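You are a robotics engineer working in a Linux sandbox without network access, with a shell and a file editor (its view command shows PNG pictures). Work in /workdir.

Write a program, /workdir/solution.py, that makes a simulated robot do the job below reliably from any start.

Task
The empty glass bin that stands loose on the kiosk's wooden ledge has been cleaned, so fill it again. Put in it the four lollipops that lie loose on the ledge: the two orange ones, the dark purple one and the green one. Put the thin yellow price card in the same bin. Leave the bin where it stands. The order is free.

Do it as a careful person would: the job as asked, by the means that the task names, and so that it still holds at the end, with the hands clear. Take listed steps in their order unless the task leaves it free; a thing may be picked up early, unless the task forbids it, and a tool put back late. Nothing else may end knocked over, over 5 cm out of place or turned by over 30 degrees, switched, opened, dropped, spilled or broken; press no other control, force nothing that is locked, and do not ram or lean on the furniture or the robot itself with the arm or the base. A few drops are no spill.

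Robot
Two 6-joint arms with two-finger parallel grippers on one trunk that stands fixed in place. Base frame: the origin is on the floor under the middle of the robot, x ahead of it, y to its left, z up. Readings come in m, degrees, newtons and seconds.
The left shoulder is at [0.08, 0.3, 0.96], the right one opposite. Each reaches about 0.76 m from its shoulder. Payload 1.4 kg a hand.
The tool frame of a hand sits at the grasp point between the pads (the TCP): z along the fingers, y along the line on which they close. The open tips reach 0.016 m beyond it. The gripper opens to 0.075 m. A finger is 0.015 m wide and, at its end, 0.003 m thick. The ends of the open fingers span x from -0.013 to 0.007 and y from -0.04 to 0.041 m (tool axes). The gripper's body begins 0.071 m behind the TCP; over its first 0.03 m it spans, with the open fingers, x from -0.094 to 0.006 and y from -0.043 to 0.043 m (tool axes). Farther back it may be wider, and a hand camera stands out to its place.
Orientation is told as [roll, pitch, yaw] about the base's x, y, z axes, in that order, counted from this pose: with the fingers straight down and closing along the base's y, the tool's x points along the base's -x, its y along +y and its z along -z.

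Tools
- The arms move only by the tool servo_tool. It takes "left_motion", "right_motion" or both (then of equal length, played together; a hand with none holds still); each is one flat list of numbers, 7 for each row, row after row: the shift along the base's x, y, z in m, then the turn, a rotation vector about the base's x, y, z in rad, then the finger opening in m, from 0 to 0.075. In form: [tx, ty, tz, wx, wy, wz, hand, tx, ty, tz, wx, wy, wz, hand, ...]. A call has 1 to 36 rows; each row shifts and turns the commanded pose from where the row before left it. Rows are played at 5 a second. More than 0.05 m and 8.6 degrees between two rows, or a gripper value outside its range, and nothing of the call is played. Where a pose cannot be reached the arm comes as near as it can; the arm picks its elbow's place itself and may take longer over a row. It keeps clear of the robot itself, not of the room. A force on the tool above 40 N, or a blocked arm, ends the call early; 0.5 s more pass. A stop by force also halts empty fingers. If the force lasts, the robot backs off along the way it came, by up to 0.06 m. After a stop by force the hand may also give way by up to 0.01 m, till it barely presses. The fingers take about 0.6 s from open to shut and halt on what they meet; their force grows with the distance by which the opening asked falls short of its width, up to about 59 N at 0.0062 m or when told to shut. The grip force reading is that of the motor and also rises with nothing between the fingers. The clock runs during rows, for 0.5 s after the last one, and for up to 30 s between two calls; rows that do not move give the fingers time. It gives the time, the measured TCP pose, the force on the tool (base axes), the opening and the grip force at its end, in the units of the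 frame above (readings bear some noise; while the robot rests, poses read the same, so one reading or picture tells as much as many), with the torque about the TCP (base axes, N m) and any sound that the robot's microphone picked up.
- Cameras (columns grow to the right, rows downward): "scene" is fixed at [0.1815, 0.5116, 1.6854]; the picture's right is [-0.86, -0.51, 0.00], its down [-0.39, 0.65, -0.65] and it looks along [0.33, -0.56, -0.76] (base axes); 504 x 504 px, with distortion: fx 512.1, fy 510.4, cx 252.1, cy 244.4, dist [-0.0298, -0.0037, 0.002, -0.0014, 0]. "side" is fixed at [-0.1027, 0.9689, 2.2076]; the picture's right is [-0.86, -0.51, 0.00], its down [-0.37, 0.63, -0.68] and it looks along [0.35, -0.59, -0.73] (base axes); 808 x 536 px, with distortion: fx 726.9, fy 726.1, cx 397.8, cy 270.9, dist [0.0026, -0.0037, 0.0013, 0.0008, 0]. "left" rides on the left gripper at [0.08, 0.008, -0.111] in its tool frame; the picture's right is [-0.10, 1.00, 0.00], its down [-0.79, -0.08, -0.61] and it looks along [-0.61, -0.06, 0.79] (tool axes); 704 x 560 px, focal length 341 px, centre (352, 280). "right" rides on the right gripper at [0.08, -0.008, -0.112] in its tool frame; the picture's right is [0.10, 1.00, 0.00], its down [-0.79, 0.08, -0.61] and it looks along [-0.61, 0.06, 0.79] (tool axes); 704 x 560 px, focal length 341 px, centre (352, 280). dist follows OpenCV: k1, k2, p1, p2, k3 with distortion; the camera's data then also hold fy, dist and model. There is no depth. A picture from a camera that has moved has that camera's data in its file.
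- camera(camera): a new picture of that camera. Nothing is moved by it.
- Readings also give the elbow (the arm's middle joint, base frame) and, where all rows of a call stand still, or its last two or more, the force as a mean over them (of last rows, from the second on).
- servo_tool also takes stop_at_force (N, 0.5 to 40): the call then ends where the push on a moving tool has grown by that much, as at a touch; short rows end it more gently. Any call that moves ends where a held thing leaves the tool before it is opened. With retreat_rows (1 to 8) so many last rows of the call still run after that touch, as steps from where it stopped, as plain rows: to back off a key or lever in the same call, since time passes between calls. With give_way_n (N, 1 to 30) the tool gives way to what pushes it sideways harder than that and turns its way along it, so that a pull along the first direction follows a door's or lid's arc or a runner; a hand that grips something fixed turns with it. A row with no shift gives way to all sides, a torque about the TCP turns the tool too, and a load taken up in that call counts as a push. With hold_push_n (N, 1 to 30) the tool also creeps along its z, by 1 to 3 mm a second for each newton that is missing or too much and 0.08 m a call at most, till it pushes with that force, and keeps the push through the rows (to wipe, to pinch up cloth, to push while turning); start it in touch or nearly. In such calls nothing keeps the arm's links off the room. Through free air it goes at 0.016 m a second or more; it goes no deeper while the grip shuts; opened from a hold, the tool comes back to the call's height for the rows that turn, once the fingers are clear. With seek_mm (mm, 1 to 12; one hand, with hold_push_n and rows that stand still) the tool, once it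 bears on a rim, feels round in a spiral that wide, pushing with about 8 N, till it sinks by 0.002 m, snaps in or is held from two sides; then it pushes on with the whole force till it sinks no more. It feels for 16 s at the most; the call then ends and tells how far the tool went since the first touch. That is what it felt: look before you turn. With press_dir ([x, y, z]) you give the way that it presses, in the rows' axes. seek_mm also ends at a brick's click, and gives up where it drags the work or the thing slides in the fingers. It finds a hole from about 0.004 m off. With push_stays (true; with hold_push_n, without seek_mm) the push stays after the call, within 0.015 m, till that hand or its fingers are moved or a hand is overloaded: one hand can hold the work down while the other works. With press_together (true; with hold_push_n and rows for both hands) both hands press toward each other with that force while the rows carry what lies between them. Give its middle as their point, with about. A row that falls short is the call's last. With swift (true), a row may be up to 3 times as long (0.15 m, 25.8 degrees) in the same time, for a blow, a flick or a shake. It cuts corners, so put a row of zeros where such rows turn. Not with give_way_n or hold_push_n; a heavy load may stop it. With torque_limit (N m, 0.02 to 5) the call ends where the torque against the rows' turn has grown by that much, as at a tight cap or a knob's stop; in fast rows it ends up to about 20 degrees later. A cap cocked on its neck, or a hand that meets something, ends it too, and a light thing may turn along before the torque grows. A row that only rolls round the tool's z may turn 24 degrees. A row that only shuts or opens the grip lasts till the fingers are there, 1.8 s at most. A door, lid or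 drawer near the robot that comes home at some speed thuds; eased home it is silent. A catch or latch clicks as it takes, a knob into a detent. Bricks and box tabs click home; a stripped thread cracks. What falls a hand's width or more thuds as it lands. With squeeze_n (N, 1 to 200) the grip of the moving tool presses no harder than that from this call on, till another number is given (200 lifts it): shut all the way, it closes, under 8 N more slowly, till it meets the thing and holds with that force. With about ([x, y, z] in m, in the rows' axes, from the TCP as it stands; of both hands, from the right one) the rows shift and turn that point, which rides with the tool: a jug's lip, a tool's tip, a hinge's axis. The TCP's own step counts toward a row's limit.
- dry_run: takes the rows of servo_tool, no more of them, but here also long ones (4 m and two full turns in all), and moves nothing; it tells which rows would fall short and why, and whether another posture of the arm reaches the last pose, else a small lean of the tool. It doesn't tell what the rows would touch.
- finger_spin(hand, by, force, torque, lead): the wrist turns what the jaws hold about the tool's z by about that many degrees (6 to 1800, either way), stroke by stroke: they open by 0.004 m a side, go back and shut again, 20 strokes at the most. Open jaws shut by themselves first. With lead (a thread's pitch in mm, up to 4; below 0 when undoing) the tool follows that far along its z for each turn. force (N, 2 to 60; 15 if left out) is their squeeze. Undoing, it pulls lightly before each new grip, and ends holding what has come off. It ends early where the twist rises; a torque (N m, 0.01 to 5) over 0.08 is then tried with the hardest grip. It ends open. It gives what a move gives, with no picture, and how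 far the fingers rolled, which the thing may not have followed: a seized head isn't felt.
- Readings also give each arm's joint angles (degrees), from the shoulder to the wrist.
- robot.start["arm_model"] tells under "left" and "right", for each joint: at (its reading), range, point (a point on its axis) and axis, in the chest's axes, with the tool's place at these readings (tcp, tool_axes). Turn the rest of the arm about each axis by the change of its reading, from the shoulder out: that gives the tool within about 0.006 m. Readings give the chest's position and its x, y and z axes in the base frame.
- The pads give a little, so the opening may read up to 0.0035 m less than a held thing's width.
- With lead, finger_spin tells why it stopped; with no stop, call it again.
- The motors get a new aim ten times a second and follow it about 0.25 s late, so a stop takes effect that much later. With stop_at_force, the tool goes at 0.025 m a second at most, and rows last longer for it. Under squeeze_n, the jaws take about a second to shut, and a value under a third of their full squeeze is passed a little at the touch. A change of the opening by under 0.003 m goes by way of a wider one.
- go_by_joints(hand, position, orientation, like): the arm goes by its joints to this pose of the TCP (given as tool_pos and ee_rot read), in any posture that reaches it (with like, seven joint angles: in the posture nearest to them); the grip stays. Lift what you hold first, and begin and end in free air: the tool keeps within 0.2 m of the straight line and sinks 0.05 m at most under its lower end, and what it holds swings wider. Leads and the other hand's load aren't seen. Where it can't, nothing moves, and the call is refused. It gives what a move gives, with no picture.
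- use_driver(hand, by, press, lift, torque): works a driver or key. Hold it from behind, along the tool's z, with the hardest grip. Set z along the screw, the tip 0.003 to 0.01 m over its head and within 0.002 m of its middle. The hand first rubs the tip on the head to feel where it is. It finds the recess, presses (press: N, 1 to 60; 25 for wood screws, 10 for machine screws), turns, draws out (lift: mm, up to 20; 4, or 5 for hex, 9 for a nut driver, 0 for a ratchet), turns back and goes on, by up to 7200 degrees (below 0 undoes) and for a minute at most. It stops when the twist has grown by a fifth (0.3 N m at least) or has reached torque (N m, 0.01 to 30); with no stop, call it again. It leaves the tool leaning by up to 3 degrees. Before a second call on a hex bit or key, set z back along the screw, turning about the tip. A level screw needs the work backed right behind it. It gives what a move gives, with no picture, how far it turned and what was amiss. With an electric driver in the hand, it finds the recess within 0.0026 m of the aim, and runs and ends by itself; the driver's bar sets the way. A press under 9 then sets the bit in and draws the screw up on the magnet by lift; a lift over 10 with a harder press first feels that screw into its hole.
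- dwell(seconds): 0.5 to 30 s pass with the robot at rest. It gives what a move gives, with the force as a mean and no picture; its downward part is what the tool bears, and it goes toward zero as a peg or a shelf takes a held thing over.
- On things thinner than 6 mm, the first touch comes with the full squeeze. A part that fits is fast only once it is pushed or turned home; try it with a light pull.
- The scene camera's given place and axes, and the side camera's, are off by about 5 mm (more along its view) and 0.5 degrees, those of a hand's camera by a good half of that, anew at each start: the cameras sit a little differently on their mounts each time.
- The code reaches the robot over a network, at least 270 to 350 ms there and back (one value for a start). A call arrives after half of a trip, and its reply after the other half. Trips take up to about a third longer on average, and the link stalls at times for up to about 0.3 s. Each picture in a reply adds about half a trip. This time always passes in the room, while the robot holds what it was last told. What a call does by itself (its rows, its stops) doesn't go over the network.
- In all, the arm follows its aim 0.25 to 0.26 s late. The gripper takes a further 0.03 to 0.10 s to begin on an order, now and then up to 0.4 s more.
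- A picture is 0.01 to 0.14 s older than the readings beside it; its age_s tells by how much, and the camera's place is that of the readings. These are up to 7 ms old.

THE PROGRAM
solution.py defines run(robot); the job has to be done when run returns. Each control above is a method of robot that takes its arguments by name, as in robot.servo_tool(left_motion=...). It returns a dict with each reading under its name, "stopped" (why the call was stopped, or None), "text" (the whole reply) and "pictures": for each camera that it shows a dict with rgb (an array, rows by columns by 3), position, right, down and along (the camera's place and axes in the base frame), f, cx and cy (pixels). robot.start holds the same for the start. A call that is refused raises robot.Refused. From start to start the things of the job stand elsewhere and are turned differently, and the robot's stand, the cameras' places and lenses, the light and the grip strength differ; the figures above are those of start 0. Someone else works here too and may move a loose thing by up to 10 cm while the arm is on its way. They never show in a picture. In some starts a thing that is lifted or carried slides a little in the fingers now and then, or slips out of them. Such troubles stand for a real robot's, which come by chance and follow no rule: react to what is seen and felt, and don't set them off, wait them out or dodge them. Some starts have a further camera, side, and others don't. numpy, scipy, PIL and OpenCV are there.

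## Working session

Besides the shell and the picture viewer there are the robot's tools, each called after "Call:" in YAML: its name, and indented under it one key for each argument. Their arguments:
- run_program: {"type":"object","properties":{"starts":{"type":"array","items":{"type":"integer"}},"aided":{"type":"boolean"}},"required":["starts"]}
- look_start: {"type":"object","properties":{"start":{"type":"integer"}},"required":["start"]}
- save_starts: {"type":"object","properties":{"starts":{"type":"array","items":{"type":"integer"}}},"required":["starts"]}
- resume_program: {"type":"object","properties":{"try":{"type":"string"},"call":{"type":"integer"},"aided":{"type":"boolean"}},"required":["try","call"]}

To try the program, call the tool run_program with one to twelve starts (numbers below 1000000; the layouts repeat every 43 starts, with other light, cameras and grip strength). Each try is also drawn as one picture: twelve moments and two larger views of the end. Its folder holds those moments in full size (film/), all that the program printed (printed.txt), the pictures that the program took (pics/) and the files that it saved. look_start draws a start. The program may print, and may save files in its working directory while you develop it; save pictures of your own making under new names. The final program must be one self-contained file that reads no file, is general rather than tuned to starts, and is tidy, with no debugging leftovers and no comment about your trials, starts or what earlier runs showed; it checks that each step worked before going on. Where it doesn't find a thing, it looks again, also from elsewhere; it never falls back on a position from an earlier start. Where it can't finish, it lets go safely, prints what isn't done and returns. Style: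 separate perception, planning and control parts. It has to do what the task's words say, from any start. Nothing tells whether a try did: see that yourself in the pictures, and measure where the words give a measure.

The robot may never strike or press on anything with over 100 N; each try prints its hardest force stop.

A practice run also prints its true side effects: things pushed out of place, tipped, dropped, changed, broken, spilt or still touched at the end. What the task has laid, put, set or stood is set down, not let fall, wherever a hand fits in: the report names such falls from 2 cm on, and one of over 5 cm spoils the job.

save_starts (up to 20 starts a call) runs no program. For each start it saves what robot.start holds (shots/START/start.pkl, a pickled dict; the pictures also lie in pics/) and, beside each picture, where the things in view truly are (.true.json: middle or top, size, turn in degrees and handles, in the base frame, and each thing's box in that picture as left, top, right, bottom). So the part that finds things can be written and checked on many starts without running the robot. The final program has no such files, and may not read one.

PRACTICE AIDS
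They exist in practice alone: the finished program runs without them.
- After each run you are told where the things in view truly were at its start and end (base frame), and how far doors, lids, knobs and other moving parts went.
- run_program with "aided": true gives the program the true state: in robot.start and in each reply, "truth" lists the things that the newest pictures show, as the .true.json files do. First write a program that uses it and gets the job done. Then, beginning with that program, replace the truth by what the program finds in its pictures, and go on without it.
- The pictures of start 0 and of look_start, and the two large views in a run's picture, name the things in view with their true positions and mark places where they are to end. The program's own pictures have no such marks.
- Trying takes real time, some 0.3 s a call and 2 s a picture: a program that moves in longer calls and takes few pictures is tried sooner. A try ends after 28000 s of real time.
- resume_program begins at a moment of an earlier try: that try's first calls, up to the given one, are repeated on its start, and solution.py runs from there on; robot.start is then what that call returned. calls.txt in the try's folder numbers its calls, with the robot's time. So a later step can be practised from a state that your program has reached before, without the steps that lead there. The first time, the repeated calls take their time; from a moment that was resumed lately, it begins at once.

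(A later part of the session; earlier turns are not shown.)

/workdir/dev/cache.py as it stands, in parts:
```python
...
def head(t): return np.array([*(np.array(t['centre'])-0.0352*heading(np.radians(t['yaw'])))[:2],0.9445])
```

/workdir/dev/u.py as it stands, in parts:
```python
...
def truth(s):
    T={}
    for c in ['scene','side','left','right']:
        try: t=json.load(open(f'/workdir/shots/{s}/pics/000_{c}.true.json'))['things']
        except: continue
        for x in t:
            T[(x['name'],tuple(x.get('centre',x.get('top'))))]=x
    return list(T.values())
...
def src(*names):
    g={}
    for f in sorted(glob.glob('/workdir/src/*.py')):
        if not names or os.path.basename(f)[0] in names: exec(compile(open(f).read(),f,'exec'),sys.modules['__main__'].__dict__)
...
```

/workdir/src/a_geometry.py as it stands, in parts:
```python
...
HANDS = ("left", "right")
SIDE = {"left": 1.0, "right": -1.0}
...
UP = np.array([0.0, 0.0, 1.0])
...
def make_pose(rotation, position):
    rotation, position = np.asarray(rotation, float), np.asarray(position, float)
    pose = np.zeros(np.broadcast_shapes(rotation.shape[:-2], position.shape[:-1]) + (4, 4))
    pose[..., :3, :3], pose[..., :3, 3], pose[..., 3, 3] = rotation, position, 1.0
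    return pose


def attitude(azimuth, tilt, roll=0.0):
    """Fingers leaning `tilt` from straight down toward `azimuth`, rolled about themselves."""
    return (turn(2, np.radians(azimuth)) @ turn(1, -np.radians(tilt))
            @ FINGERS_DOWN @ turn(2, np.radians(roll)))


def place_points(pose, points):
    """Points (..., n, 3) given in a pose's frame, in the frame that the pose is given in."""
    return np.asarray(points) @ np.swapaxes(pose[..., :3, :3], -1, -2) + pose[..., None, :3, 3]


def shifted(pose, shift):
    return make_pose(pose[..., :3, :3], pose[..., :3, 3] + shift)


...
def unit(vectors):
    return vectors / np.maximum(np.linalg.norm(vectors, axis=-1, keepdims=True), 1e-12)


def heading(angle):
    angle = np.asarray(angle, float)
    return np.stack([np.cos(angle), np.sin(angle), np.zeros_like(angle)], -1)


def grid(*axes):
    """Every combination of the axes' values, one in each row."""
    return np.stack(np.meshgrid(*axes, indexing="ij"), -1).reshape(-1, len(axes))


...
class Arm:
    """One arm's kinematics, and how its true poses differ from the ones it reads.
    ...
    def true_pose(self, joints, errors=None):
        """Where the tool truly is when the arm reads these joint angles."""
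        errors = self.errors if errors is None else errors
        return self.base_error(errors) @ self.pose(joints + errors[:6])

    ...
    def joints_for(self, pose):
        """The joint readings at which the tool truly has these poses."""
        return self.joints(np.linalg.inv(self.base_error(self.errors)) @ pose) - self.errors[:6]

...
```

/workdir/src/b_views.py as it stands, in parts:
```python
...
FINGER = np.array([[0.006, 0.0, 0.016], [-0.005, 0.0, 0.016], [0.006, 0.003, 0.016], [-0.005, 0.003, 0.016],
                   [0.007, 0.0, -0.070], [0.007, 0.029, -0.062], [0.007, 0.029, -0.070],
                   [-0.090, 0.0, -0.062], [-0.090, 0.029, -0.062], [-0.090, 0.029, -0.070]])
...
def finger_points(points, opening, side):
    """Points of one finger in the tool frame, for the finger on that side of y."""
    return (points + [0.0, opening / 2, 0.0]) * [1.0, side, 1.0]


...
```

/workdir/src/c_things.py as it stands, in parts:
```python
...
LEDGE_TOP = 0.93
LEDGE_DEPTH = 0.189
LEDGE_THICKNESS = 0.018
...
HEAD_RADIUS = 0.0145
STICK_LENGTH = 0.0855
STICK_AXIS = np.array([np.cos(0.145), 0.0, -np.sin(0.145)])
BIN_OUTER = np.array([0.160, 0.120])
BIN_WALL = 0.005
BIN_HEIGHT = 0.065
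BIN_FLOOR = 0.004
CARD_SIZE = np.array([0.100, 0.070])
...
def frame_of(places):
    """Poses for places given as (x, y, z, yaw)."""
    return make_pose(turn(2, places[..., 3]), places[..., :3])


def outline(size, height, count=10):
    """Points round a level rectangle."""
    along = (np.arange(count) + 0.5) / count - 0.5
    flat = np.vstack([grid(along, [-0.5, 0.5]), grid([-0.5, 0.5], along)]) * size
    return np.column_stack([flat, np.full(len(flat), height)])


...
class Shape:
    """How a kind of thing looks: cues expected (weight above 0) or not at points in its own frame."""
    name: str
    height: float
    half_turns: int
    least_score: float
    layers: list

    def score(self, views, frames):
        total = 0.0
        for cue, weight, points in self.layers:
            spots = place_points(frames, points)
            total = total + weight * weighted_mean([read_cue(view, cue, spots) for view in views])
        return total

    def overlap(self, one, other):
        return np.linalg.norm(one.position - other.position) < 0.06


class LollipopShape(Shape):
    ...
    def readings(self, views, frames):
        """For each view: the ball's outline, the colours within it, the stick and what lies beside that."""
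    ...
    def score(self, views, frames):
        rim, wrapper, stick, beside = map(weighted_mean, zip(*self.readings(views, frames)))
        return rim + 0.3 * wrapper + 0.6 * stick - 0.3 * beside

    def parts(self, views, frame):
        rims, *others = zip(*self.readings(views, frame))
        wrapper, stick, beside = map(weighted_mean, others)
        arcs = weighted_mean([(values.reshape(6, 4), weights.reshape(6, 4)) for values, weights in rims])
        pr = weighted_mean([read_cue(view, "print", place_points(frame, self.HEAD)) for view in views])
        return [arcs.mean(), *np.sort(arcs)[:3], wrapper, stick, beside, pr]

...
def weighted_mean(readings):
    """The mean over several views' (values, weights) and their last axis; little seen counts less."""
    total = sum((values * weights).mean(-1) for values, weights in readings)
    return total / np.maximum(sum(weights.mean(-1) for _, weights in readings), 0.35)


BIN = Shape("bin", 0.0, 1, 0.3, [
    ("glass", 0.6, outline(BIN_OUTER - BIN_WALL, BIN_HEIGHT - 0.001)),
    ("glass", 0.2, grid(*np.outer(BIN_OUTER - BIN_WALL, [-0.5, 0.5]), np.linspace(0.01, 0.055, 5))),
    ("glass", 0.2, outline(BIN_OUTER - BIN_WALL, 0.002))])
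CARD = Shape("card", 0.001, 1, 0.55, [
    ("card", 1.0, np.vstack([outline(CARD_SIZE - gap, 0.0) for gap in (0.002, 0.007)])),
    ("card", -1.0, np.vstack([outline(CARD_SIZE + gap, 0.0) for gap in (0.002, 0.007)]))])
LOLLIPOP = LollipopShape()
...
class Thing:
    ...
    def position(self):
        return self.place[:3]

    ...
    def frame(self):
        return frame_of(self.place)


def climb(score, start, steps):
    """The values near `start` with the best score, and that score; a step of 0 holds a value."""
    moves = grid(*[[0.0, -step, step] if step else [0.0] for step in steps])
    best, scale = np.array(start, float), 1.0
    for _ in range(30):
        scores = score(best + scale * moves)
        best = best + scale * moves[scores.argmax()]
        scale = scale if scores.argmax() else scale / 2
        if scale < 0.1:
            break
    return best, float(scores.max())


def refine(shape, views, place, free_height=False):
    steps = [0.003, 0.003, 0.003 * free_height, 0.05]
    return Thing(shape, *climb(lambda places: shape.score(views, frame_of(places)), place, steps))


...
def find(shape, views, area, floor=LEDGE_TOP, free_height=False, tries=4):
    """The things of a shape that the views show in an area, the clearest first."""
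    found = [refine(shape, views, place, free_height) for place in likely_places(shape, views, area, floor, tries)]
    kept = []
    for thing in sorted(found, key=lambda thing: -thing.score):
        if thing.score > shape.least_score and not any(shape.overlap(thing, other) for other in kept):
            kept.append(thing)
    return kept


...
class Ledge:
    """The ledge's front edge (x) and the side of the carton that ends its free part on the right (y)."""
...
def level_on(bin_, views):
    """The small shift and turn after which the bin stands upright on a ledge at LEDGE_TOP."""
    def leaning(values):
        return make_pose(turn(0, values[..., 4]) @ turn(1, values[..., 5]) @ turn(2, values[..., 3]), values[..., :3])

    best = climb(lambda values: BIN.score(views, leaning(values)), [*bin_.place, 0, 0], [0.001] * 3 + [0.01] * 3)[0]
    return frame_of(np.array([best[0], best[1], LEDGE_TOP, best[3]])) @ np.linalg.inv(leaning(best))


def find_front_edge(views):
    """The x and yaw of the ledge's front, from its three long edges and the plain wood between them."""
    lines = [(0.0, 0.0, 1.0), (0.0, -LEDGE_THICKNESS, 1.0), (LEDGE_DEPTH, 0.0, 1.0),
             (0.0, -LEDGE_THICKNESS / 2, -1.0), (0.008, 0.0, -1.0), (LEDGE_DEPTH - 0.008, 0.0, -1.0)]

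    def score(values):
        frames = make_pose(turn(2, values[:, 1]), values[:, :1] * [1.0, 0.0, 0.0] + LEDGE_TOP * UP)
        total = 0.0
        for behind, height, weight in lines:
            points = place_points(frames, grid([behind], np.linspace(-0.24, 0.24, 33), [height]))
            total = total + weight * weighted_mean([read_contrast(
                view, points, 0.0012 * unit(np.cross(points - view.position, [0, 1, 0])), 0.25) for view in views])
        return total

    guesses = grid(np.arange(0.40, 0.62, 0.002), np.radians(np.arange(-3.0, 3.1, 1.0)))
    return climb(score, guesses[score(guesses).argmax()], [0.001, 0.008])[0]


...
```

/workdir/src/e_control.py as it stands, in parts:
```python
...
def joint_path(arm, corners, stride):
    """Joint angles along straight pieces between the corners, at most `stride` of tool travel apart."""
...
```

```bash
cd /workdir && python3 - <<'E'
s=open('src/c_things.py').read()
a=s.index("    def parts(self"); b=s.index("    def overlap(self, one, other):\n        sticks")
s=s[:a]+'''    def certainty(self, views, frame):
        """High only with an outline all round, a wrapper's colours within it and a stick that stands out."""
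        rims, *others = zip(*self.readings(views, frame))
        wrapper, stick, beside = map(weighted_mean, others)
        arcs = weighted_mean([(values.reshape(6, 4), weights.reshape(6, 4)) for values, weights in rims])
        return np.sqrt(np.sort(arcs)[:3].mean() * max(stick - beside, 0.0) * wrapper)

'''+s[b:]
s=s.replace('''    def overlap(self, one, other):
        return np.linalg.norm(one.position - other.position) < 0.06
''','''    def certainty(self, views, frame):
        return self.score(views, frame)

    def overlap(self, one, other):
        return np.linalg.norm(one.position - other.position) < 0.06
''')
s=s.replace("least_score","least_certainty").replace("    score: float\n","    certainty: float\n").replace("thing.score","thing.certainty")
s=s.replace('''    """The values near `start` with the best score, and that score; a step of 0 holds a value."""''','''    """The values near `start` with the best score; a step of 0 holds a value."""''')
s=s.replace("    return best, float(scores.max())","    return best")
s=s.replace('''    return Thing(shape, *climb(lambda places: shape.score(views, frame_of(places)), place, steps))''','''    place = climb(lambda places: shape.score(views, frame_of(places)), place, steps)
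    return Thing(shape, place, float(shape.certainty(views, frame_of(place))))''')
s=s.replace("[0.001] * 3 + [0.01] * 3)[0]","[0.001] * 3 + [0.01] * 3)").replace("[0.001, 0.008])[0]","[0.001, 0.008])")
s=s.replace('BIN = Shape("bin", 0.0, 1, 0.3,','BIN = Shape("bin", 0.0, 1, 0.45,')
open('src/c_things.py','w').write(s)
E
cat > src/d_plan.py <<'E'


# ======================================================================================
# Planning
# ======================================================================================

TRAVEL_HEIGHT = LEDGE_TOP + 0.10
LEAST_SLACK = np.radians(3.0)
BALL_GRIP = np.array([-0.001, 0.0, 0.007])
BALL_WIDTH = 2 * HEAD_RADIUS
RELEASE_OPENING = 0.040


def along_edges(corners, edges, count):
    return np.vstack([np.linspace(corners[a], corners[b], count) for a, b in edges])


def box_points(*ranges):
    return grid(*[np.linspace(low, high, 3) for low, high in ranges])


def hand_points(opening):
    """Points that outline the fingers, the gripper's body, the wrist and the camera (tool frame)."""
    finger = along_edges(FINGER, [(0, 4), (2, 5), (1, 7), (3, 8), (5, 8)], 13)
    wrist = np.vstack([0.04 * heading(np.arange(8) * np.pi / 4) + [-0.044, 0.0, z] for z in (-0.12, -0.16, -0.20)])
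    return np.vstack([finger_points(finger, opening, 1), finger_points(finger, opening, -1), wrist,
                      box_points((-0.094, 0.008), (-0.052, 0.052), (-0.100, -0.065)),
                      box_points((0.075, 0.101), (-0.022, 0.022), (-0.135, -0.110)),
                      grid(np.linspace(0.01, 0.07, 7), [-0.012, 0.012], [-0.116])])


def box_distance(points, middle, half):
    """The distance from an upright box, below 0 within it."""
    beyond = np.abs(points - middle) - half
    return np.linalg.norm(np.maximum(beyond, 0), axis=-1) + np.minimum(beyond.max(-1), 0)


def in_frame(frame, points):
    return (points - frame[:3, 3]) @ frame[:3, :3]


def stick_distance(points, frame):
    """The distance from a lollipop's stick and collar."""
    local = in_frame(frame, points)
    along = np.clip(local @ STICK_AXIS, 0.016, STICK_LENGTH)
    return np.linalg.norm(local - along[..., None] * STICK_AXIS, axis=-1) - np.where(along < 0.029, 0.005, 0.002)


def ball_distance(points, frame):
    return np.linalg.norm(points - frame[:3, 3], axis=-1) - HEAD_RADIUS


LOLLIPOP_POINTS = np.vstack([HEAD_RADIUS * unit(grid(*[[-1.0, 0.0, 1.0]] * 3)),
                             np.outer(np.linspace(0.02, STICK_LENGTH + 0.002, 9), STICK_AXIS)])
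CARD_POINTS = np.vstack([outline(CARD_SIZE, 0.0), grid(*np.outer(CARD_SIZE, [-0.5, 0.0, 0.5]), [0.0])])


class Space:
    """The kiosk and the bin, as what a hand must keep clear of."""

    def __init__(self, ledge, bin_):
        self.ledge, self.bin = ledge, bin_
        corner = np.array([ledge.front, ledge.right_end, LEDGE_TOP])
        extents = corner[:, None] + np.array([
            [(0.005, 0.30), (-0.40, 0.004), (-0.02, 0.074)],   # the wafer cartons
            [(0.030, 0.40), (-0.40, -0.075), (0.00, 0.600)],   # the right glass tower
            [(0.020, 0.40), (0.660, 1.100), (0.00, 0.600)],    # the left glass tower
            [(0.030, 0.20), (0.505, 0.700), (-0.02, 0.008)],   # keys and papers
            [(0.212, 0.50), (-0.40, 1.100), (-0.10, 0.022)],   # goods behind the ledge
            [(0.212, 0.50), (-0.40, 1.100), (0.115, 0.135)],   # the glass shelf
            [(0.238, 0.50), (-0.40, 1.100), (0.115, 0.600)]])  # goods on the shelf
        self.boxes = list(zip(extents.mean(-1), np.diff(extents)[..., 0] / 2))

    def over_ledge(self, points):
        """The least distance of points (..., n, 3) from the ledge's board."""
        middle = [self.ledge.front + LEDGE_DEPTH / 2, LEDGE_TOP - LEDGE_THICKNESS / 2]
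        return box_distance(points[..., ::2], middle, [LEDGE_DEPTH / 2, LEDGE_THICKNESS / 2]).min(-1)

    def room(self, points):
        """The least distance of points (..., n, 3) from the bin's walls and the kiosk's fittings."""
        local = in_frame(self.bin.frame, points)
        sideways = np.abs(box_distance(local[..., :2], 0.0, (BIN_OUTER - BIN_WALL) / 2))
        walls = box_distance(np.stack([sideways, local[..., 2]], -1), 0.0, [BIN_WALL / 2, BIN_HEIGHT])
        return np.minimum.reduce([walls] + [box_distance(points, *box) for box in self.boxes]).min(-1)

    def within_bin(self, points):
        """How far points (..., n, 3) stay inside the bin's walls, seen from above."""
        return (BIN_OUTER / 2 - BIN_WALL - np.abs(in_frame(self.bin.frame, points)[..., :2])).min((-1, -2))


def lack(values, enough):
    """0 for values that are enough, growing to 1 and more as they fall to 0 and below."""
    return np.maximum(1 - values / enough, 0.0) ** 2


def nearness(points, lollipops):
    """The least distance of points (..., n, 3) from any of the lollipops."""
    distances = [distance(points, thing.frame).min(-1) for thing in lollipops
                 for distance in (ball_distance, stick_distance)]
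    return np.minimum.reduce(distances + [np.ones(points.shape[:-2])])


@dataclass
class Approach:
    """A pose at a thing, with the pose in free air from which the hand goes straight to it."""
    pose: np.ndarray
    above: np.ndarray
    opening: float
    cost: float


class Planner:
    """Chooses poses and ways for one arm."""

    def __init__(self, arm, space):
        self.arm, self.space = arm, space

    def bearing(self, point):
        """The azimuth of a point from the arm's base, in degrees."""
        return np.degrees(np.arctan2(*(point - self.arm.base)[1::-1]))

    def costs(self, poses, points, least_room, least_height=0.0015):
        """For each pose, how tight it is for the joints and the points; infinite where it won't do."""
        slack = self.arm.slack(poses)
        cost = np.full(len(poses), np.inf)
        for some in np.array_split(np.flatnonzero(slack > LEAST_SLACK), len(poses) // 1000 + 1):
            placed = place_points(poses[some], points)
            room = self.space.room(placed)
            fine = (room > least_room) & (self.space.over_ledge(placed) > least_height)
            cost[some] = np.where(fine, 4 * lack(room, 0.016) + 2 * lack(slack[some], 0.25), np.inf)
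        return cost

    def approach(self, pose, points, opening, cost, others=(), height=TRAVEL_HEIGHT):
        """The steepest good way from free air to a pose, or None."""
        back = -unit(pose[:3, 2] * [1, 1, 0])
        best = None
        for lean in (0.0, 0.3, 0.6, 1.0):
            shift = max(height - pose[2, 3], 0.03) * (UP + lean * back)
            way = shifted(pose, np.outer(np.linspace(0.1, 1, 10), shift))
            total = (cost + 0.5 * self.costs(way, points, 0.003, 0.001).max() + 0.5 * lean
                     + 0.5 * lack(nearness(place_points(way, points), others).min(), 0.004))
            if total < (best.cost if best else np.inf):
                best = Approach(pose, way[-1], opening, total)
        return best

    def route(self, start, goal, points):
        """Poses through which the hand gets from one pose in free air to another, or None."""
        def room(poses):
            placed = place_points(poses, points)
            return min(self.space.room(placed).min(), self.space.over_ledge(placed).min())

        wanted = min(0.015, room(np.array([start, goal])) - 0.002)
        for back, up in [(0.0, 0.0), (0.0, 0.02), (0.02, 0.02), (0.04, 0.04), (0.08, 0.04), (0.13, 0.05), (0.2, 0.05)]:
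            first, second = (shifted(pose, up * UP - back * heading(np.radians(self.bearing(pose[:3, 3]))))
                             for pose in (start, goal))
            for poses in ([first, goal], [second, goal], [first, second, goal]):
                path = joint_path(self.arm, self.arm.joints_for(np.array([start] + poses)), 0.012)
                if self.arm.slack(np.array(poses[:-1])).min() > 0 and room(self.arm.true_pose(path)) > wanted:
                    return poses
        return None

    def ball_grasps(self, lollipop, others):
        """Poses, openings and costs of the ways to take a lollipop by its head."""
        azimuth, tilt, roll = grid(self.bearing(lollipop.position) + np.arange(-70, 71, 7.0),
                                   np.arange(10, 66, 4.0), [-20.0, -10.0, 0.0, 10.0, 20.0]).T
        axes = attitude(azimuth, tilt, roll)
        poses = make_pose(axes, lollipop.position - axes @ BALL_GRIP)
        shut = stick_distance(place_points(poses, hand_points(BALL_WIDTH)), lollipop.frame).min(-1)
        options = []
        for opening, narrowness in ((0.050, 0.0), (0.044, 0.3), (0.038, 1.2)):
            points = hand_points(opening)
            lift = np.clip(LEDGE_TOP + 0.0025 - place_points(poses, points[:130])[..., 2].min(-1), 0.0, 0.004)
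            raised = shifted(poses, lift[:, None] * UP)
            placed = place_points(raised, points)
            stick = np.minimum(shut, stick_distance(placed, lollipop.frame).min(-1))
            cost = (self.costs(raised, points, 0.003) + narrowness + 400 * lift + tilt / 60
                    + 2 * lack(stick, 0.005) + lack(nearness(placed, others), 0.004) + 5 * self.camera_lack(raised))
            options += [(pose, opening, c) for pose, c, s in zip(raised, cost, stick) if c < np.inf and s > -0.001]
        return sorted(options, key=lambda option: option[2])

    def camera_lack(self, poses):
        return lack(self.space.over_ledge(place_points(poses, hand_points(0.0)[-41:])), 0.012)

    def ball_releases(self, spots, others):
        """Poses and costs for letting a lollipop's head go at any of some spots."""
        azimuth, tilt = grid(self.bearing(spots.mean(0)) + np.arange(-60, 61, 10.0), np.arange(15, 71, 5.0)).T
        axes = attitude(azimuth, tilt)
        poses = make_pose(axes, spots[:, None] - axes @ BALL_GRIP).reshape(-1, 4, 4)
        points = hand_points(RELEASE_OPENING)
        cost = self.costs(poses, points, 0.005)
        poses, cost = poses[cost < np.inf], cost[cost < np.inf]
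        fingertips = place_points(poses, np.vstack([points[:65:2], points[65:130:2]]))
        return poses, cost + 5 * self.camera_lack(poses) + 0.3 * lack(nearness(fingertips, others), 0.006)

    def bin_releases(self, filled):
        """The poses and costs for letting a lollipop go in the bin."""
        free = BIN_OUTER / 2 - BIN_WALL - HEAD_RADIUS - 0.007
        spots = grid(np.linspace(-free[0], free[0], 10), np.linspace(-free[1], free[1], 7),
                     BIN_FLOOR + HEAD_RADIUS + np.array([0.004, 0.010, 0.017, 0.028]))
        return self.ball_releases(place_points(self.space.bin.frame, spots), filled)

    def put_in_bin(self, held, releases, filled):
        """The best approach for laying down in the bin a lollipop held so in the hand, or None."""
        poses, cost = releases
        load = place_points(held, LOLLIPOP_POINTS)
        placed = place_points(poses, load)
        inside = self.space.within_bin(placed)
        above_floor = placed[..., 2].min(-1) - LEDGE_TOP - BIN_FLOOR
        fall = placed[:, [13, 29], 2].max(-1) - LEDGE_TOP - BIN_FLOOR - HEAD_RADIUS
        cost = np.where((inside > 0.003) & (above_floor > 0.002) & (fall < 0.04),
                        cost + 3 * lack(inside, 0.012) + 100 * fall + 300 * np.maximum(fall - 0.014, 0), np.inf)
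        some = np.argsort(cost)[:min(400, np.sum(cost < np.inf))]
        cost = cost[some] + 0.5 * lack(nearness(placed[some], filled), 0.006)
        points = np.vstack([hand_points(RELEASE_OPENING), load])
        return cheapest(self.approach(poses[some[i]], points, RELEASE_OPENING, cost[i]) for i in np.argsort(cost)[:4])

    def lollipop_to_bin(self, lollipop, others, filled):
        """The best pair of approaches for taking a lollipop and laying it in the bin, or None."""
        releases, pairs, tried = self.bin_releases(filled), [], []
        for pose, opening, cost in self.ball_grasps(lollipop, others):
            held = np.linalg.inv(pose) @ lollipop.frame
            if len(tried) >= 30 or pairs and cost > min(take.cost + put.cost for take, put in pairs):
                break
            if all(held[:3, 0] @ other[:3, 0] < 0.985 for other in tried):
                take = self.approach(pose, hand_points(opening), opening, cost, others)
                put = take and self.put_in_bin(held, releases, filled)
                tried += [held] * bool(take)
                pairs += [(take, put)] * bool(put)
        return min(pairs, key=lambda pair: pair[0].cost + pair[1].cost, default=None)


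def cheapest(approaches):
    return min(filter(None, approaches), key=lambda approach: approach.cost, default=None)
E
cd dev; cat > p1.py <<'E'
from u import *
import time
src()
np.set_printoptions(linewidth=200,suppress=True,precision=3)
def layout(s):
    d=load(s); T=truth(s); arms={h:Arm(d,h) for h in HANDS}
    lol=sorted([t for t in T if 'lollipop' in t['name'] and t['centre'][2]<0.95 and abs(t['centre'][1])<0.33],key=lambda t:t['centre'][1])
    o=[t for t in lol if abs(t['yaw']+30)<0.5 and 'dotted' not in t['name']][-1]; o=np.array(o['centre'][:2])-[0.565,0.148]
    L=[Thing(LOLLIPOP,np.r_[(np.array(t['centre'])-0.0352*heading(np.radians(t['yaw'])))[:2],0.9445,np.radians(t['yaw'])],1) for t in lol]
    b=[t for t in T if 'glass bin' in t['name'] and 'top' in t]; b=b[0] if b else dict(top=[0.565+o[0],0.015+o[1]],yaw=-90)
    c=[t for t in T if t['name']=='price card'][0]
    return arms,Ledge(0.5+o[0],-0.255+o[1]),Thing(BIN,np.r_[b['top'][:2],0.93,np.radians(b['yaw']+90)],1),L,Thing(CARD,np.r_[c['centre'],np.radians(c['yaw'])],1)
def att(p):
    z=p[:3,2]; az=np.degrees(np.arctan2(z[1],z[0])); t=np.degrees(np.arccos(-z[2])); R=attitude(az,t).T@p[:3,:3]
    return '%d/%d/%d'%(round(az),round(t),round(np.degrees(np.arctan2(R[1,0],R[0,0]))))
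if __name__=='__main__':
  for s in map(int,sys.argv[1:]):
    arms,ledge,b,L,card=layout(s); sp=Space(ledge,b); filled=[]; out=''; t0=time.time()
    while L:
        l=min(L,key=lambda l:l.position[0]); L.remove(l); h='left' if l.position[1]>b.position[1] else 'right'
        P=Planner(arms[h],sp); r=P.lollipop_to_bin(l,L,filled)
        if r is None: out+=f' | {h[0]} NONE {l.place} grasps {len(P.ball_grasps(l,L))}'; continue
        f=r[1].pose@np.linalg.inv(r[0].pose)@l.frame; filled.append(Thing(LOLLIPOP,np.r_[f[:2,3],0.9485,np.arctan2(f[1,0],f[0,0])],1))
        out+=f' | {h[0]} {att(r[0].pose)} {r[0].cost:.1f}>{att(r[1].pose)} {r[1].cost:.1f} d{(f[2,3]-0.9485)*1e3:.0f}'
    print(s,out,'%.0fs'%(time.time()-t0),flush=True)
E
export OMP_NUM_THREADS=1 OPENBLAS_NUM_THREADS=1; (python3 p1.py 0 4 8 12 22 25 & python3 p1.py 26 28 34 6 30 41; wait)
```

```text
26  | l -44/26/20 2.7>-3/40/0 2.1 d7 | l 9/46/0 0.8>-3/40/0 5.8 d10 | r 45/62/0 1.9>3/60/0 10.0 d28 | l -24/50/20 5.8>7/40/0 6.8 d24 35s
0  | l -56/34/10 2.0>-4/45/0 3.1 d15 | l -3/54/0 0.9>-14/45/0 5.9 d17 | l -27/42/20 2.9>-4/45/0 6.4 d13 | r 43/50/-10 4.2>-12/50/0 3.1 d15 43s
28  | l NONE [ 0.585  0.116  0.945 -0.524] grasps 1321 | l NONE [ 0.6    0.15   0.945 -0.262] grasps 1309 | r 21/58/10 6.2>53/60/0 9.2 d26 | l NONE [ 0.675  0.152  0.945 -0.157] grasps 432 17s
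34  | l -19/42/0 2.6>-22/60/0 14.6 d28 | l -58/54/20 6.5>-22/60/0 9.9 d24 | r 13/62/10 5.4>52/55/0 7.7 d26 | l -35/50/20 6.3>-22/60/0 11.3 d24 17s
4  | l 47/62/0 3.4>-66/50/0 2.7 d10 | l -40/22/10 1.3>-36/35/0 5.5 d16 | r -11/38/0 0.9>18/40/0 1.8 d10 | l -6/50/10 5.2>-66/50/0 6.0 d8 48s
6  | r 5/62/-10 2.1>11/55/0 7.8 d25 | l -44/34/20 2.3>-5/45/0 6.1 d13 | l -40/58/0 1.1>5/50/0 6.9 d17 | l 4/46/0 0.8>-15/45/0 7.7 d28 36s
8  | l -42/38/20 2.9>-18/50/0 3.3 d13 | l 11/62/0 1.1>-18/50/0 6.4 d17 | l 6/42/20 4.7>-18/50/0 7.1 d13 | r 6/62/0 2.2>27/55/0 8.6 d28 27s
12  | l -44/26/20 2.7>-3/40/0 2.1 d7 | l 9/46/0 0.8>-3/40/0 5.8 d10 | r 1/50/20 4.6>43/60/0 9.4 d24 | l -3/54/-20 8.7>-53/45/0 6.4 d13 31s
30  | l -58/26/10 1.4>-16/35/0 2.5 d9 | l -33/26/0 0.4>-6/35/0 5.4 d17 | l 12/38/0 0.7>-6/35/0 6.4 d17 | r 27/46/0 0.8>0/35/0 2.3 d10 56s
22  | l 47/62/0 3.9>-4/50/0 3.6 d10 | l 51/58/-10 4.1>-4/50/0 6.7 d25 | r NONE [ 0.608 -0.067  0.945 -0.035] grasps 160 | l -24/50/10 4.3>-4/55/0 5.2 d14 26s
25  | l -40/42/20 3.3>0/50/0 4.0 d13 | l -9/42/0 0.7>-10/50/0 8.3 d28 | l 8/58/0 1.6>-10/50/0 8.1 d17 | r -9/58/0 1.0>17/55/0 7.5 d28 32s
41  | l -58/26/10 1.4>-17/35/0 2.3 d9 | l 9/26/0 0.4>-17/30/0 5.2 d17 | l -23/42/0 0.7>-7/35/0 5.5 d10 | r -16/38/-20 3.7>70/40/0 2.5 d6 60s
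```

```bash
cd /workdir && cat > src/d_plan.py <<'E'


# ======================================================================================
# Planning
# ======================================================================================

TRAVEL_HEIGHT = LEDGE_TOP + 0.095
BALL_GRIP = np.array([-0.001, 0.0, 0.007])
BALL_RELEASE = 0.036
INFEASIBLE = 100.0


def box_points(*ranges):
    return grid(*[np.linspace(low, high, 3) for low, high in ranges])


FINGER_EDGES = np.vstack([np.linspace(FINGER[a], FINGER[b], count)
                          for a, b, count in [(0, 4, 12), (2, 5, 12), (1, 7, 10), (3, 8, 14), (5, 8, 8)]])
BODY_POINTS = np.vstack([box_points((-0.094, 0.008), (-0.052, 0.052), (-0.100, -0.065))] + [
    0.04 * heading(np.arange(6) * np.pi / 3) + [-0.044, 0.0, z] for z in (-0.13, -0.19)])
CAMERA_POINTS = np.vstack([box_points((0.075, 0.101), (-0.013, 0.013), (-0.135, -0.110)),
                           grid(np.linspace(0.01, 0.07, 7), [-0.007, 0.007], [-0.116])])
LOLLIPOP_POINTS = np.vstack([HEAD_RADIUS * unit(grid(*[[-1.0, 0.0, 1.0]] * 3)),
                             np.outer(np.linspace(0.02, STICK_LENGTH + 0.002, 8), STICK_AXIS)])
CARD_POINTS = np.vstack([outline(CARD_SIZE, 0.0), grid(*np.outer(CARD_SIZE, [-0.5, 0.0, 0.5]), [0.0])])


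def both_fingers(opening):
    """Points (..., n, 3) that outline the fingers in the tool frame, for openings (...)."""
    points = FINGER_EDGES + np.multiply.outer(opening, [[0.0, 0.5, 0.0]])
    return np.concatenate([points, points * [1.0, -1.0, 1.0]], -2)


def joined(*point_sets):
    """Several sets of points (..., n, 3) as one."""
    batch = np.broadcast_shapes(*[points.shape[:-2] for points in point_sets])
    return np.concatenate([np.broadcast_to(points, batch + points.shape[-2:]) for points in point_sets], -2)


def in_frame(frame, points):
    return (points - frame[..., None, :3, 3]) @ frame[..., :3, :3]


def corner_distance(first, second):
    """The distance from a corner, given how far a point lies beyond each of its two faces."""
    return np.hypot(np.maximum(first, 0), np.maximum(second, 0)) + np.minimum(np.maximum(first, second), 0)


def stick_distance(points, frame):
    """The least distance of points (..., n, 3) from a lollipop's stick and collar."""
    local = in_frame(frame, points)
    along = np.clip(local @ STICK_AXIS, 0.016, STICK_LENGTH)
    gaps = np.linalg.norm(local - along[..., None] * STICK_AXIS, axis=-1)
    return (gaps - np.where(along < 0.029, 0.005, 0.002)).min(-1)


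def lollipop_distance(points, lollipops):
    """The least distance of points (..., n, 3) from any of the lollipops."""
    least = np.ones(points.shape[:-2])
    for thing in lollipops:
        head = np.linalg.norm(points - thing.position, axis=-1).min(-1) - HEAD_RADIUS
        least = np.minimum(least, np.minimum(head, stick_distance(points, thing.frame)))
    return least


class Space:
    """The kiosk and the bin, as what a hand must keep clear of."""

    FITTINGS = np.array([
        [(0.005, 0.30), (-0.40, 0.004), (-0.02, 0.074)],   # the wafer cartons
        [(0.030, 0.40), (-0.40, -0.075), (0.00, 0.600)],   # the right glass tower
        [(0.020, 0.40), (0.660, 1.100), (0.00, 0.600)],    # the left glass tower
        [(0.030, 0.20), (0.510, 0.700), (-0.02, 0.008)],   # keys and papers
        [(0.212, 0.50), (-0.40, 1.100), (-0.10, 0.022)],   # goods behind the ledge
        [(0.214, 0.50), (-0.40, 1.100), (0.116, 0.134)],   # the glass shelf
        [(0.240, 0.50), (-0.40, 1.100), (0.116, 0.600)]])  # goods on the shelf

    def __init__(self, ledge, bin_):
        self.ledge, self.bin = ledge, bin_
        self.boxes = np.float32(self.FITTINGS + np.array([ledge.front, ledge.right_end, LEDGE_TOP])[:, None])

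    def over_ledge(self, points):
        """The least distance of points (..., n, 3) from the ledge's board."""
        return corner_distance(np.abs(points[..., 0] - self.ledge.front - LEDGE_DEPTH / 2) - LEDGE_DEPTH / 2,
                               np.abs(points[..., 2] - LEDGE_TOP + LEDGE_THICKNESS / 2) - LEDGE_THICKNESS / 2).min(-1)

    def inside_walls(self, points):
        """How far each point lies inside the bin's walls, seen from above."""
        local = np.abs(in_frame(self.bin.frame, points))
        return np.minimum(BIN_OUTER[0] / 2 - local[..., 0], BIN_OUTER[1] / 2 - local[..., 1]) - BIN_WALL

    def room(self, points):
        """The least distance of points (..., n, 3) from the bin's walls and the kiosk's fittings."""
        sideways = np.abs(self.inside_walls(points) + BIN_WALL / 2) - BIN_WALL / 2
        least = corner_distance(sideways, points[..., 2] - LEDGE_TOP - BIN_HEIGHT).min(-1)
        axes = np.moveaxis(points, -1, 0).astype(np.float32, order="C")
        for box in self.boxes:
            gaps = [np.maximum(low - values, values - high) for values, (low, high) in zip(axes, box)]
            least = np.minimum(least, np.maximum(np.maximum(gaps[0], gaps[1]), gaps[2]).min(-1))
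        return least


def margin(values, least, ample):
    """A cost that is 0 from `ample` on, grows to 1 at `least`, and is INFEASIBLE or more below that."""
    short = np.maximum((ample - values) / (ample - least), 0.0)
    return np.where(short > 1, INFEASIBLE + 20 * short, short ** 2)


def shortfall(values, ample):
    """A cost that is 0 from `ample` on and 1 at 0, and goes on growing."""
    return np.maximum(1 - values / ample, 0.0)


def evolve(cost, bounds, rounds=22, brood=300):
    """The values within bounds (n, 2) with the least cost, and that cost."""
    random = np.random.default_rng(0)
    low, high = np.transpose(bounds)
    values = random.uniform(low, high, (6 * brood, len(low)))
    costs = cost(values)
    for spread in np.geomspace(0.22, 0.02, rounds):
        best = np.argsort(costs)[:brood // 6]
        parents = values[random.choice(best, (2, brood))]
        children = np.where(random.random(parents[0].shape) < 0.1, parents[1], parents[0])
        children += spread * (high - low) * random.normal(size=children.shape) * (random.random(children.shape) < 0.5)
        values = np.vstack([values[best], np.clip(children, low, high)])
        costs = np.concatenate([costs[best], cost(values[len(best):])])
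    return values[costs.argmin()], costs.min()


@dataclass
class Approach:
    """Poses at a thing, with the poses in free air from which the hand goes straight to them."""
    pose: np.ndarray
    above: np.ndarray
    opening: np.ndarray
    cost: np.ndarray

    def way(self):
        """Poses along the way, the first at the thing."""
        return shifted(self.pose, np.multiply.outer([0.0, 0.15, 0.35, 0.65, 1.0], (self.above - self.pose)[..., :3, 3]))


def approach_to(pose, lean, opening):
    """An approach from the travel height that leans by so much from above toward the hand's back."""
    rise = np.maximum(TRAVEL_HEIGHT - pose[..., 2, 3], 0.03)
    shift = rise[..., None] * (UP - np.asarray(lean)[..., None] * unit(pose[..., :3, 2] * [1, 1, 0]))
    return Approach(pose, shifted(pose, shift), opening, 0.3 * lean)


class Planner:
    """Chooses poses and ways for one arm."""

    def __init__(self, arm, space):
        self.arm, self.space = arm, space
        self.camera = CAMERA_POINTS + [0.0, 0.009 * SIDE[arm.hand], 0.0]

    def bearing(self, point):
        """The azimuth of a point from the arm's base, in degrees."""
        return np.degrees(np.arctan2(*(point - self.arm.base)[1::-1]))

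    def attitudes(self, point):
        """Bounds for azimuth, tilt, roll and lean at a point."""
        return [self.bearing(point) + np.array([-75.0, 75.0]), (10.0, 70.0), (-40.0, 40.0), (0.0, 1.3)]

    def hand(self, opening, load=np.zeros((0, 3))):
        return joined(both_fingers(opening), BODY_POINTS, self.camera, load)

    def tightness(self, way, points):
        """The cost for the joints, the camera and the points, of poses (steps, ..., 4, 4)."""
        return (2 * margin(self.arm.slack(way).min(0), np.radians(3), np.radians(15))
                + 4 * margin(self.space.room(place_points(way, points)).min(0), 0.004, 0.016)
                + 2 * margin(self.space.over_ledge(place_points(way, self.camera)).min(0), 0.003, 0.015))

    def route(self, start, goal, points):
        """Poses through which the hand gets from one pose in free air to another, or None."""
        def room(poses):
            placed = place_points(poses, points)
            return min(self.space.room(placed).min(), self.space.over_ledge(placed).min())

        wanted = min(0.015, room(np.array([start, goal])) - 0.002)
        for back, up in [(0.0, 0.0), (0.0, 0.02), (0.02, 0.02), (0.04, 0.04), (0.08, 0.04), (0.13, 0.05), (0.2, 0.05)]:
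            first, second = (shifted(pose, up * UP - back * heading(np.radians(self.bearing(pose[:3, 3]))))
                             for pose in (start, goal))
            for poses in ([first, goal], [second, goal], [first, second, goal]):
                path = joint_path(self.arm, self.arm.joints_for(np.array([start] + poses)), 0.012)
                if self.arm.slack(np.array(poses[:-1])).min() > -0.03 and room(self.arm.true_pose(path)) > wanted:
                    return poses
        return None

    def take_ball(self, values, lollipop, others):
        """Taking a lollipop by its head, for rows of (azimuth, tilt, roll, lean, opening)."""
        azimuth, tilt, roll, lean, opening = values.T
        axes = attitude(azimuth, tilt, roll)
        pose = make_pose(axes, lollipop.position - axes @ BALL_GRIP)
        lift = np.maximum(LEDGE_TOP + 0.0025 - place_points(pose, both_fingers(opening))[..., 2].min(-1), 0.0)
        take = approach_to(shifted(pose, lift[..., None] * UP), lean, opening)
        fingers = place_points(take.way()[:2], both_fingers(opening))
        shut = place_points(take.pose, both_fingers(2 * HEAD_RADIUS))
        stick = np.minimum(stick_distance(fingers, lollipop.frame).min(0), stick_distance(shut, lollipop.frame))
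        take.cost = (take.cost + self.tightness(take.way(), self.hand(opening)) + tilt / 60
                     + 3 * margin(-lift, -0.004, 0.0) + 3 * margin(stick, -0.001, 0.005)
                     + 1.5 * margin(opening, 0.037, 0.052) + shortfall(lollipop_distance(fingers, others).min(0), 0.004))
        return take

    def put_ball(self, values, held, filled):
        """Laying a held lollipop in the bin, for rows of (azimuth, tilt, roll, lean, x, y, gap below it)."""
        azimuth, tilt, roll, lean, x, y, gap = values.T
        head = place_points(self.space.bin.frame, np.stack([x, y, BIN_FLOOR + HEAD_RADIUS + gap], -1)[..., None, :])
        axes = attitude(azimuth, tilt, roll)
        put = approach_to(make_pose(axes, (head - held[..., None, :3, 3] @ np.swapaxes(axes, -1, -2))[..., 0, :]),
                          lean, BALL_RELEASE)
        load = place_points(held, LOLLIPOP_POINTS)
        laid = place_points(put.pose, load)
        low = joined(laid, place_points(put.pose, both_fingers(BALL_RELEASE)))
        fall = np.maximum(gap, gap + 0.4 * (laid[..., -1, 2] - head[..., 0, 2]) + 0.005)
        crowding = shortfall(lollipop_distance(low, filled), 0.005)
        put.cost = (put.cost + self.tightness(put.way(), self.hand(BALL_RELEASE, load))
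                    + margin(self.space.inside_walls(laid).min(-1), 0.002, 0.010)
                    + margin(low[..., 2].min(-1) - LEDGE_TOP - BIN_FLOOR, 0.001, 0.005)
                    + 4 * margin(-fall, -0.042, 0.0) + 300 * np.maximum(fall - 0.014, 0.0) + 0.8 * crowding)
        return put

    def bin_bounds(self):
        free = BIN_OUTER / 2 - BIN_WALL - HEAD_RADIUS
        return self.attitudes(self.space.bin.position) + [(-free[0], free[0]), (-free[1], free[1]), (0.0, 0.04)]

    def lollipop_to_bin(self, lollipop, others, filled):
        """The best approaches for taking a lollipop and for laying it in the bin."""
        def both(values):
            take = self.take_ball(values[..., :5], lollipop, others)
            return take, self.put_ball(values[..., 5:], np.linalg.inv(take.pose) @ lollipop.frame, filled)

        bounds = self.attitudes(lollipop.position) + [(0.038, 0.052)] + self.bin_bounds()
        return both(evolve(lambda values: sum(step.cost for step in both(values)), bounds)[0])
E
cd dev; python3 - <<'E'
s=open('p1.py').read()
s=s.replace("if r is None: out+=f' | {h[0]} NONE {l.place} grasps {len(P.ball_grasps(l,L))}'; continue","")
open('p1.py','w').write(s)
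E
export OMP_NUM_THREADS=1 OPENBLAS_NUM_THREADS=1; (python3 p1.py 0 4 8 12 22 25 & python3 p1.py 26 28 34 6 30 41; wait)
```

```text
0  | l -57/29/6 1.7>-21/39/-15 1.8 d14 | l 3/50/3 1.0>-7/42/-4 3.7 d16 | l -37/46/4 2.2>2/47/4 5.7 d22 | r 44/50/-8 4.2>-13/50/40 5.2 d25 26s
26  | l -21/39/0 2.5>-11/37/-9 0.8 d13 | l 5/48/-1 1.0>-4/41/-2 3.0 d14 | r 29/56/4 1.2>24/54/14 7.2 d21 | l -29/52/7 4.5>8/45/3 3.4 d14 27s
28  | l -17/31/3 2.4>-11/25/-6 290.3 d11 | l -38/55/-6 1.7>-24/58/-12 11.4 d37 | r 20/63/11 8.1>53/58/-1 8.8 d23 | l -22/47/4 1.1>3/39/4 292.9 d14 26s
4  | l -49/20/19 1.4>-20/36/-28 2.7 d14 | l -38/25/0 0.6>-8/40/-35 4.5 d15 | r -17/41/0 1.0>5/40/-6 0.8 d14 | l -4/44/8 4.9>-46/48/15 2.9 d14 26s
34  | l -20/34/1 2.4>-15/30/-2 290.4 d12 | l -3/31/1 0.8>-8/28/6 292.3 d9 | r 12/70/8 5.2>52/55/2 10.9 d31 | l -22/46/4 1.3>0/35/13 292.9 d14 28s
8  | l -56/43/7 3.3>-22/47/-2 2.0 d15 | l -6/52/4 2.0>-26/47/-6 4.8 d17 | l 37/57/6 3.3>-18/47/1 4.6 d15 | r 9/56/1 2.6>49/54/5 9.5 d33 27s
12  | l -17/38/3 2.6>-17/37/-13 1.0 d12 | l -39/40/1 0.7>-16/39/-10 3.4 d14 | r 9/60/6 1.8>13/70/-13 8.2 d25 | l -18/55/13 8.2>-3/52/-19 8.5 d31 28s
6  | r -7/26/5 0.9>-4/23/-5 290.3 d10 | l -22/56/-3 2.8>-11/46/-5 4.0 d19 | l -2/46/-3 0.8>-8/44/-6 4.2 d15 | l 4/54/3 1.1>-13/45/-7 5.0 d17 28s
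30  | l -60/26/7 1.3>-23/34/-18 0.7 d14 | l -41/22/2 0.5>-31/30/-26 2.8 d14 | l -14/34/-2 0.6>-12/34/-10 2.9 d13 | r 15/42/-4 1.3>1/38/3 1.0 d11 25s
22  | l 21/67/-8 3.0>-15/51/-3 4.5 d23 | l 15/66/-6 1.6>-31/49/-3 7.7 d28 | r 27/58/9 4.4>83/42/-4 293.3 d17 | l -30/47/6 3.5>-23/53/-11 5.6 d22 27s
41  | l -60/23/8 1.2>-34/33/-20 0.8 d14 | l -38/27/-1 0.7>-28/30/-12 2.5 d7 | l -14/33/2 0.6>-16/33/-12 2.7 d14 | r -14/49/-9 5.5>25/41/-27 2.4 d19 25s
25  | l -19/56/1 2.8>-9/48/-5 4.3 d18 | l -38/44/-5 1.3>-15/46/-11 5.4 d21 | l 19/57/6 1.3>-6/50/-5 6.3 d23 | r 6/57/0 1.3>37/56/-21 2.5 d14 25s
```

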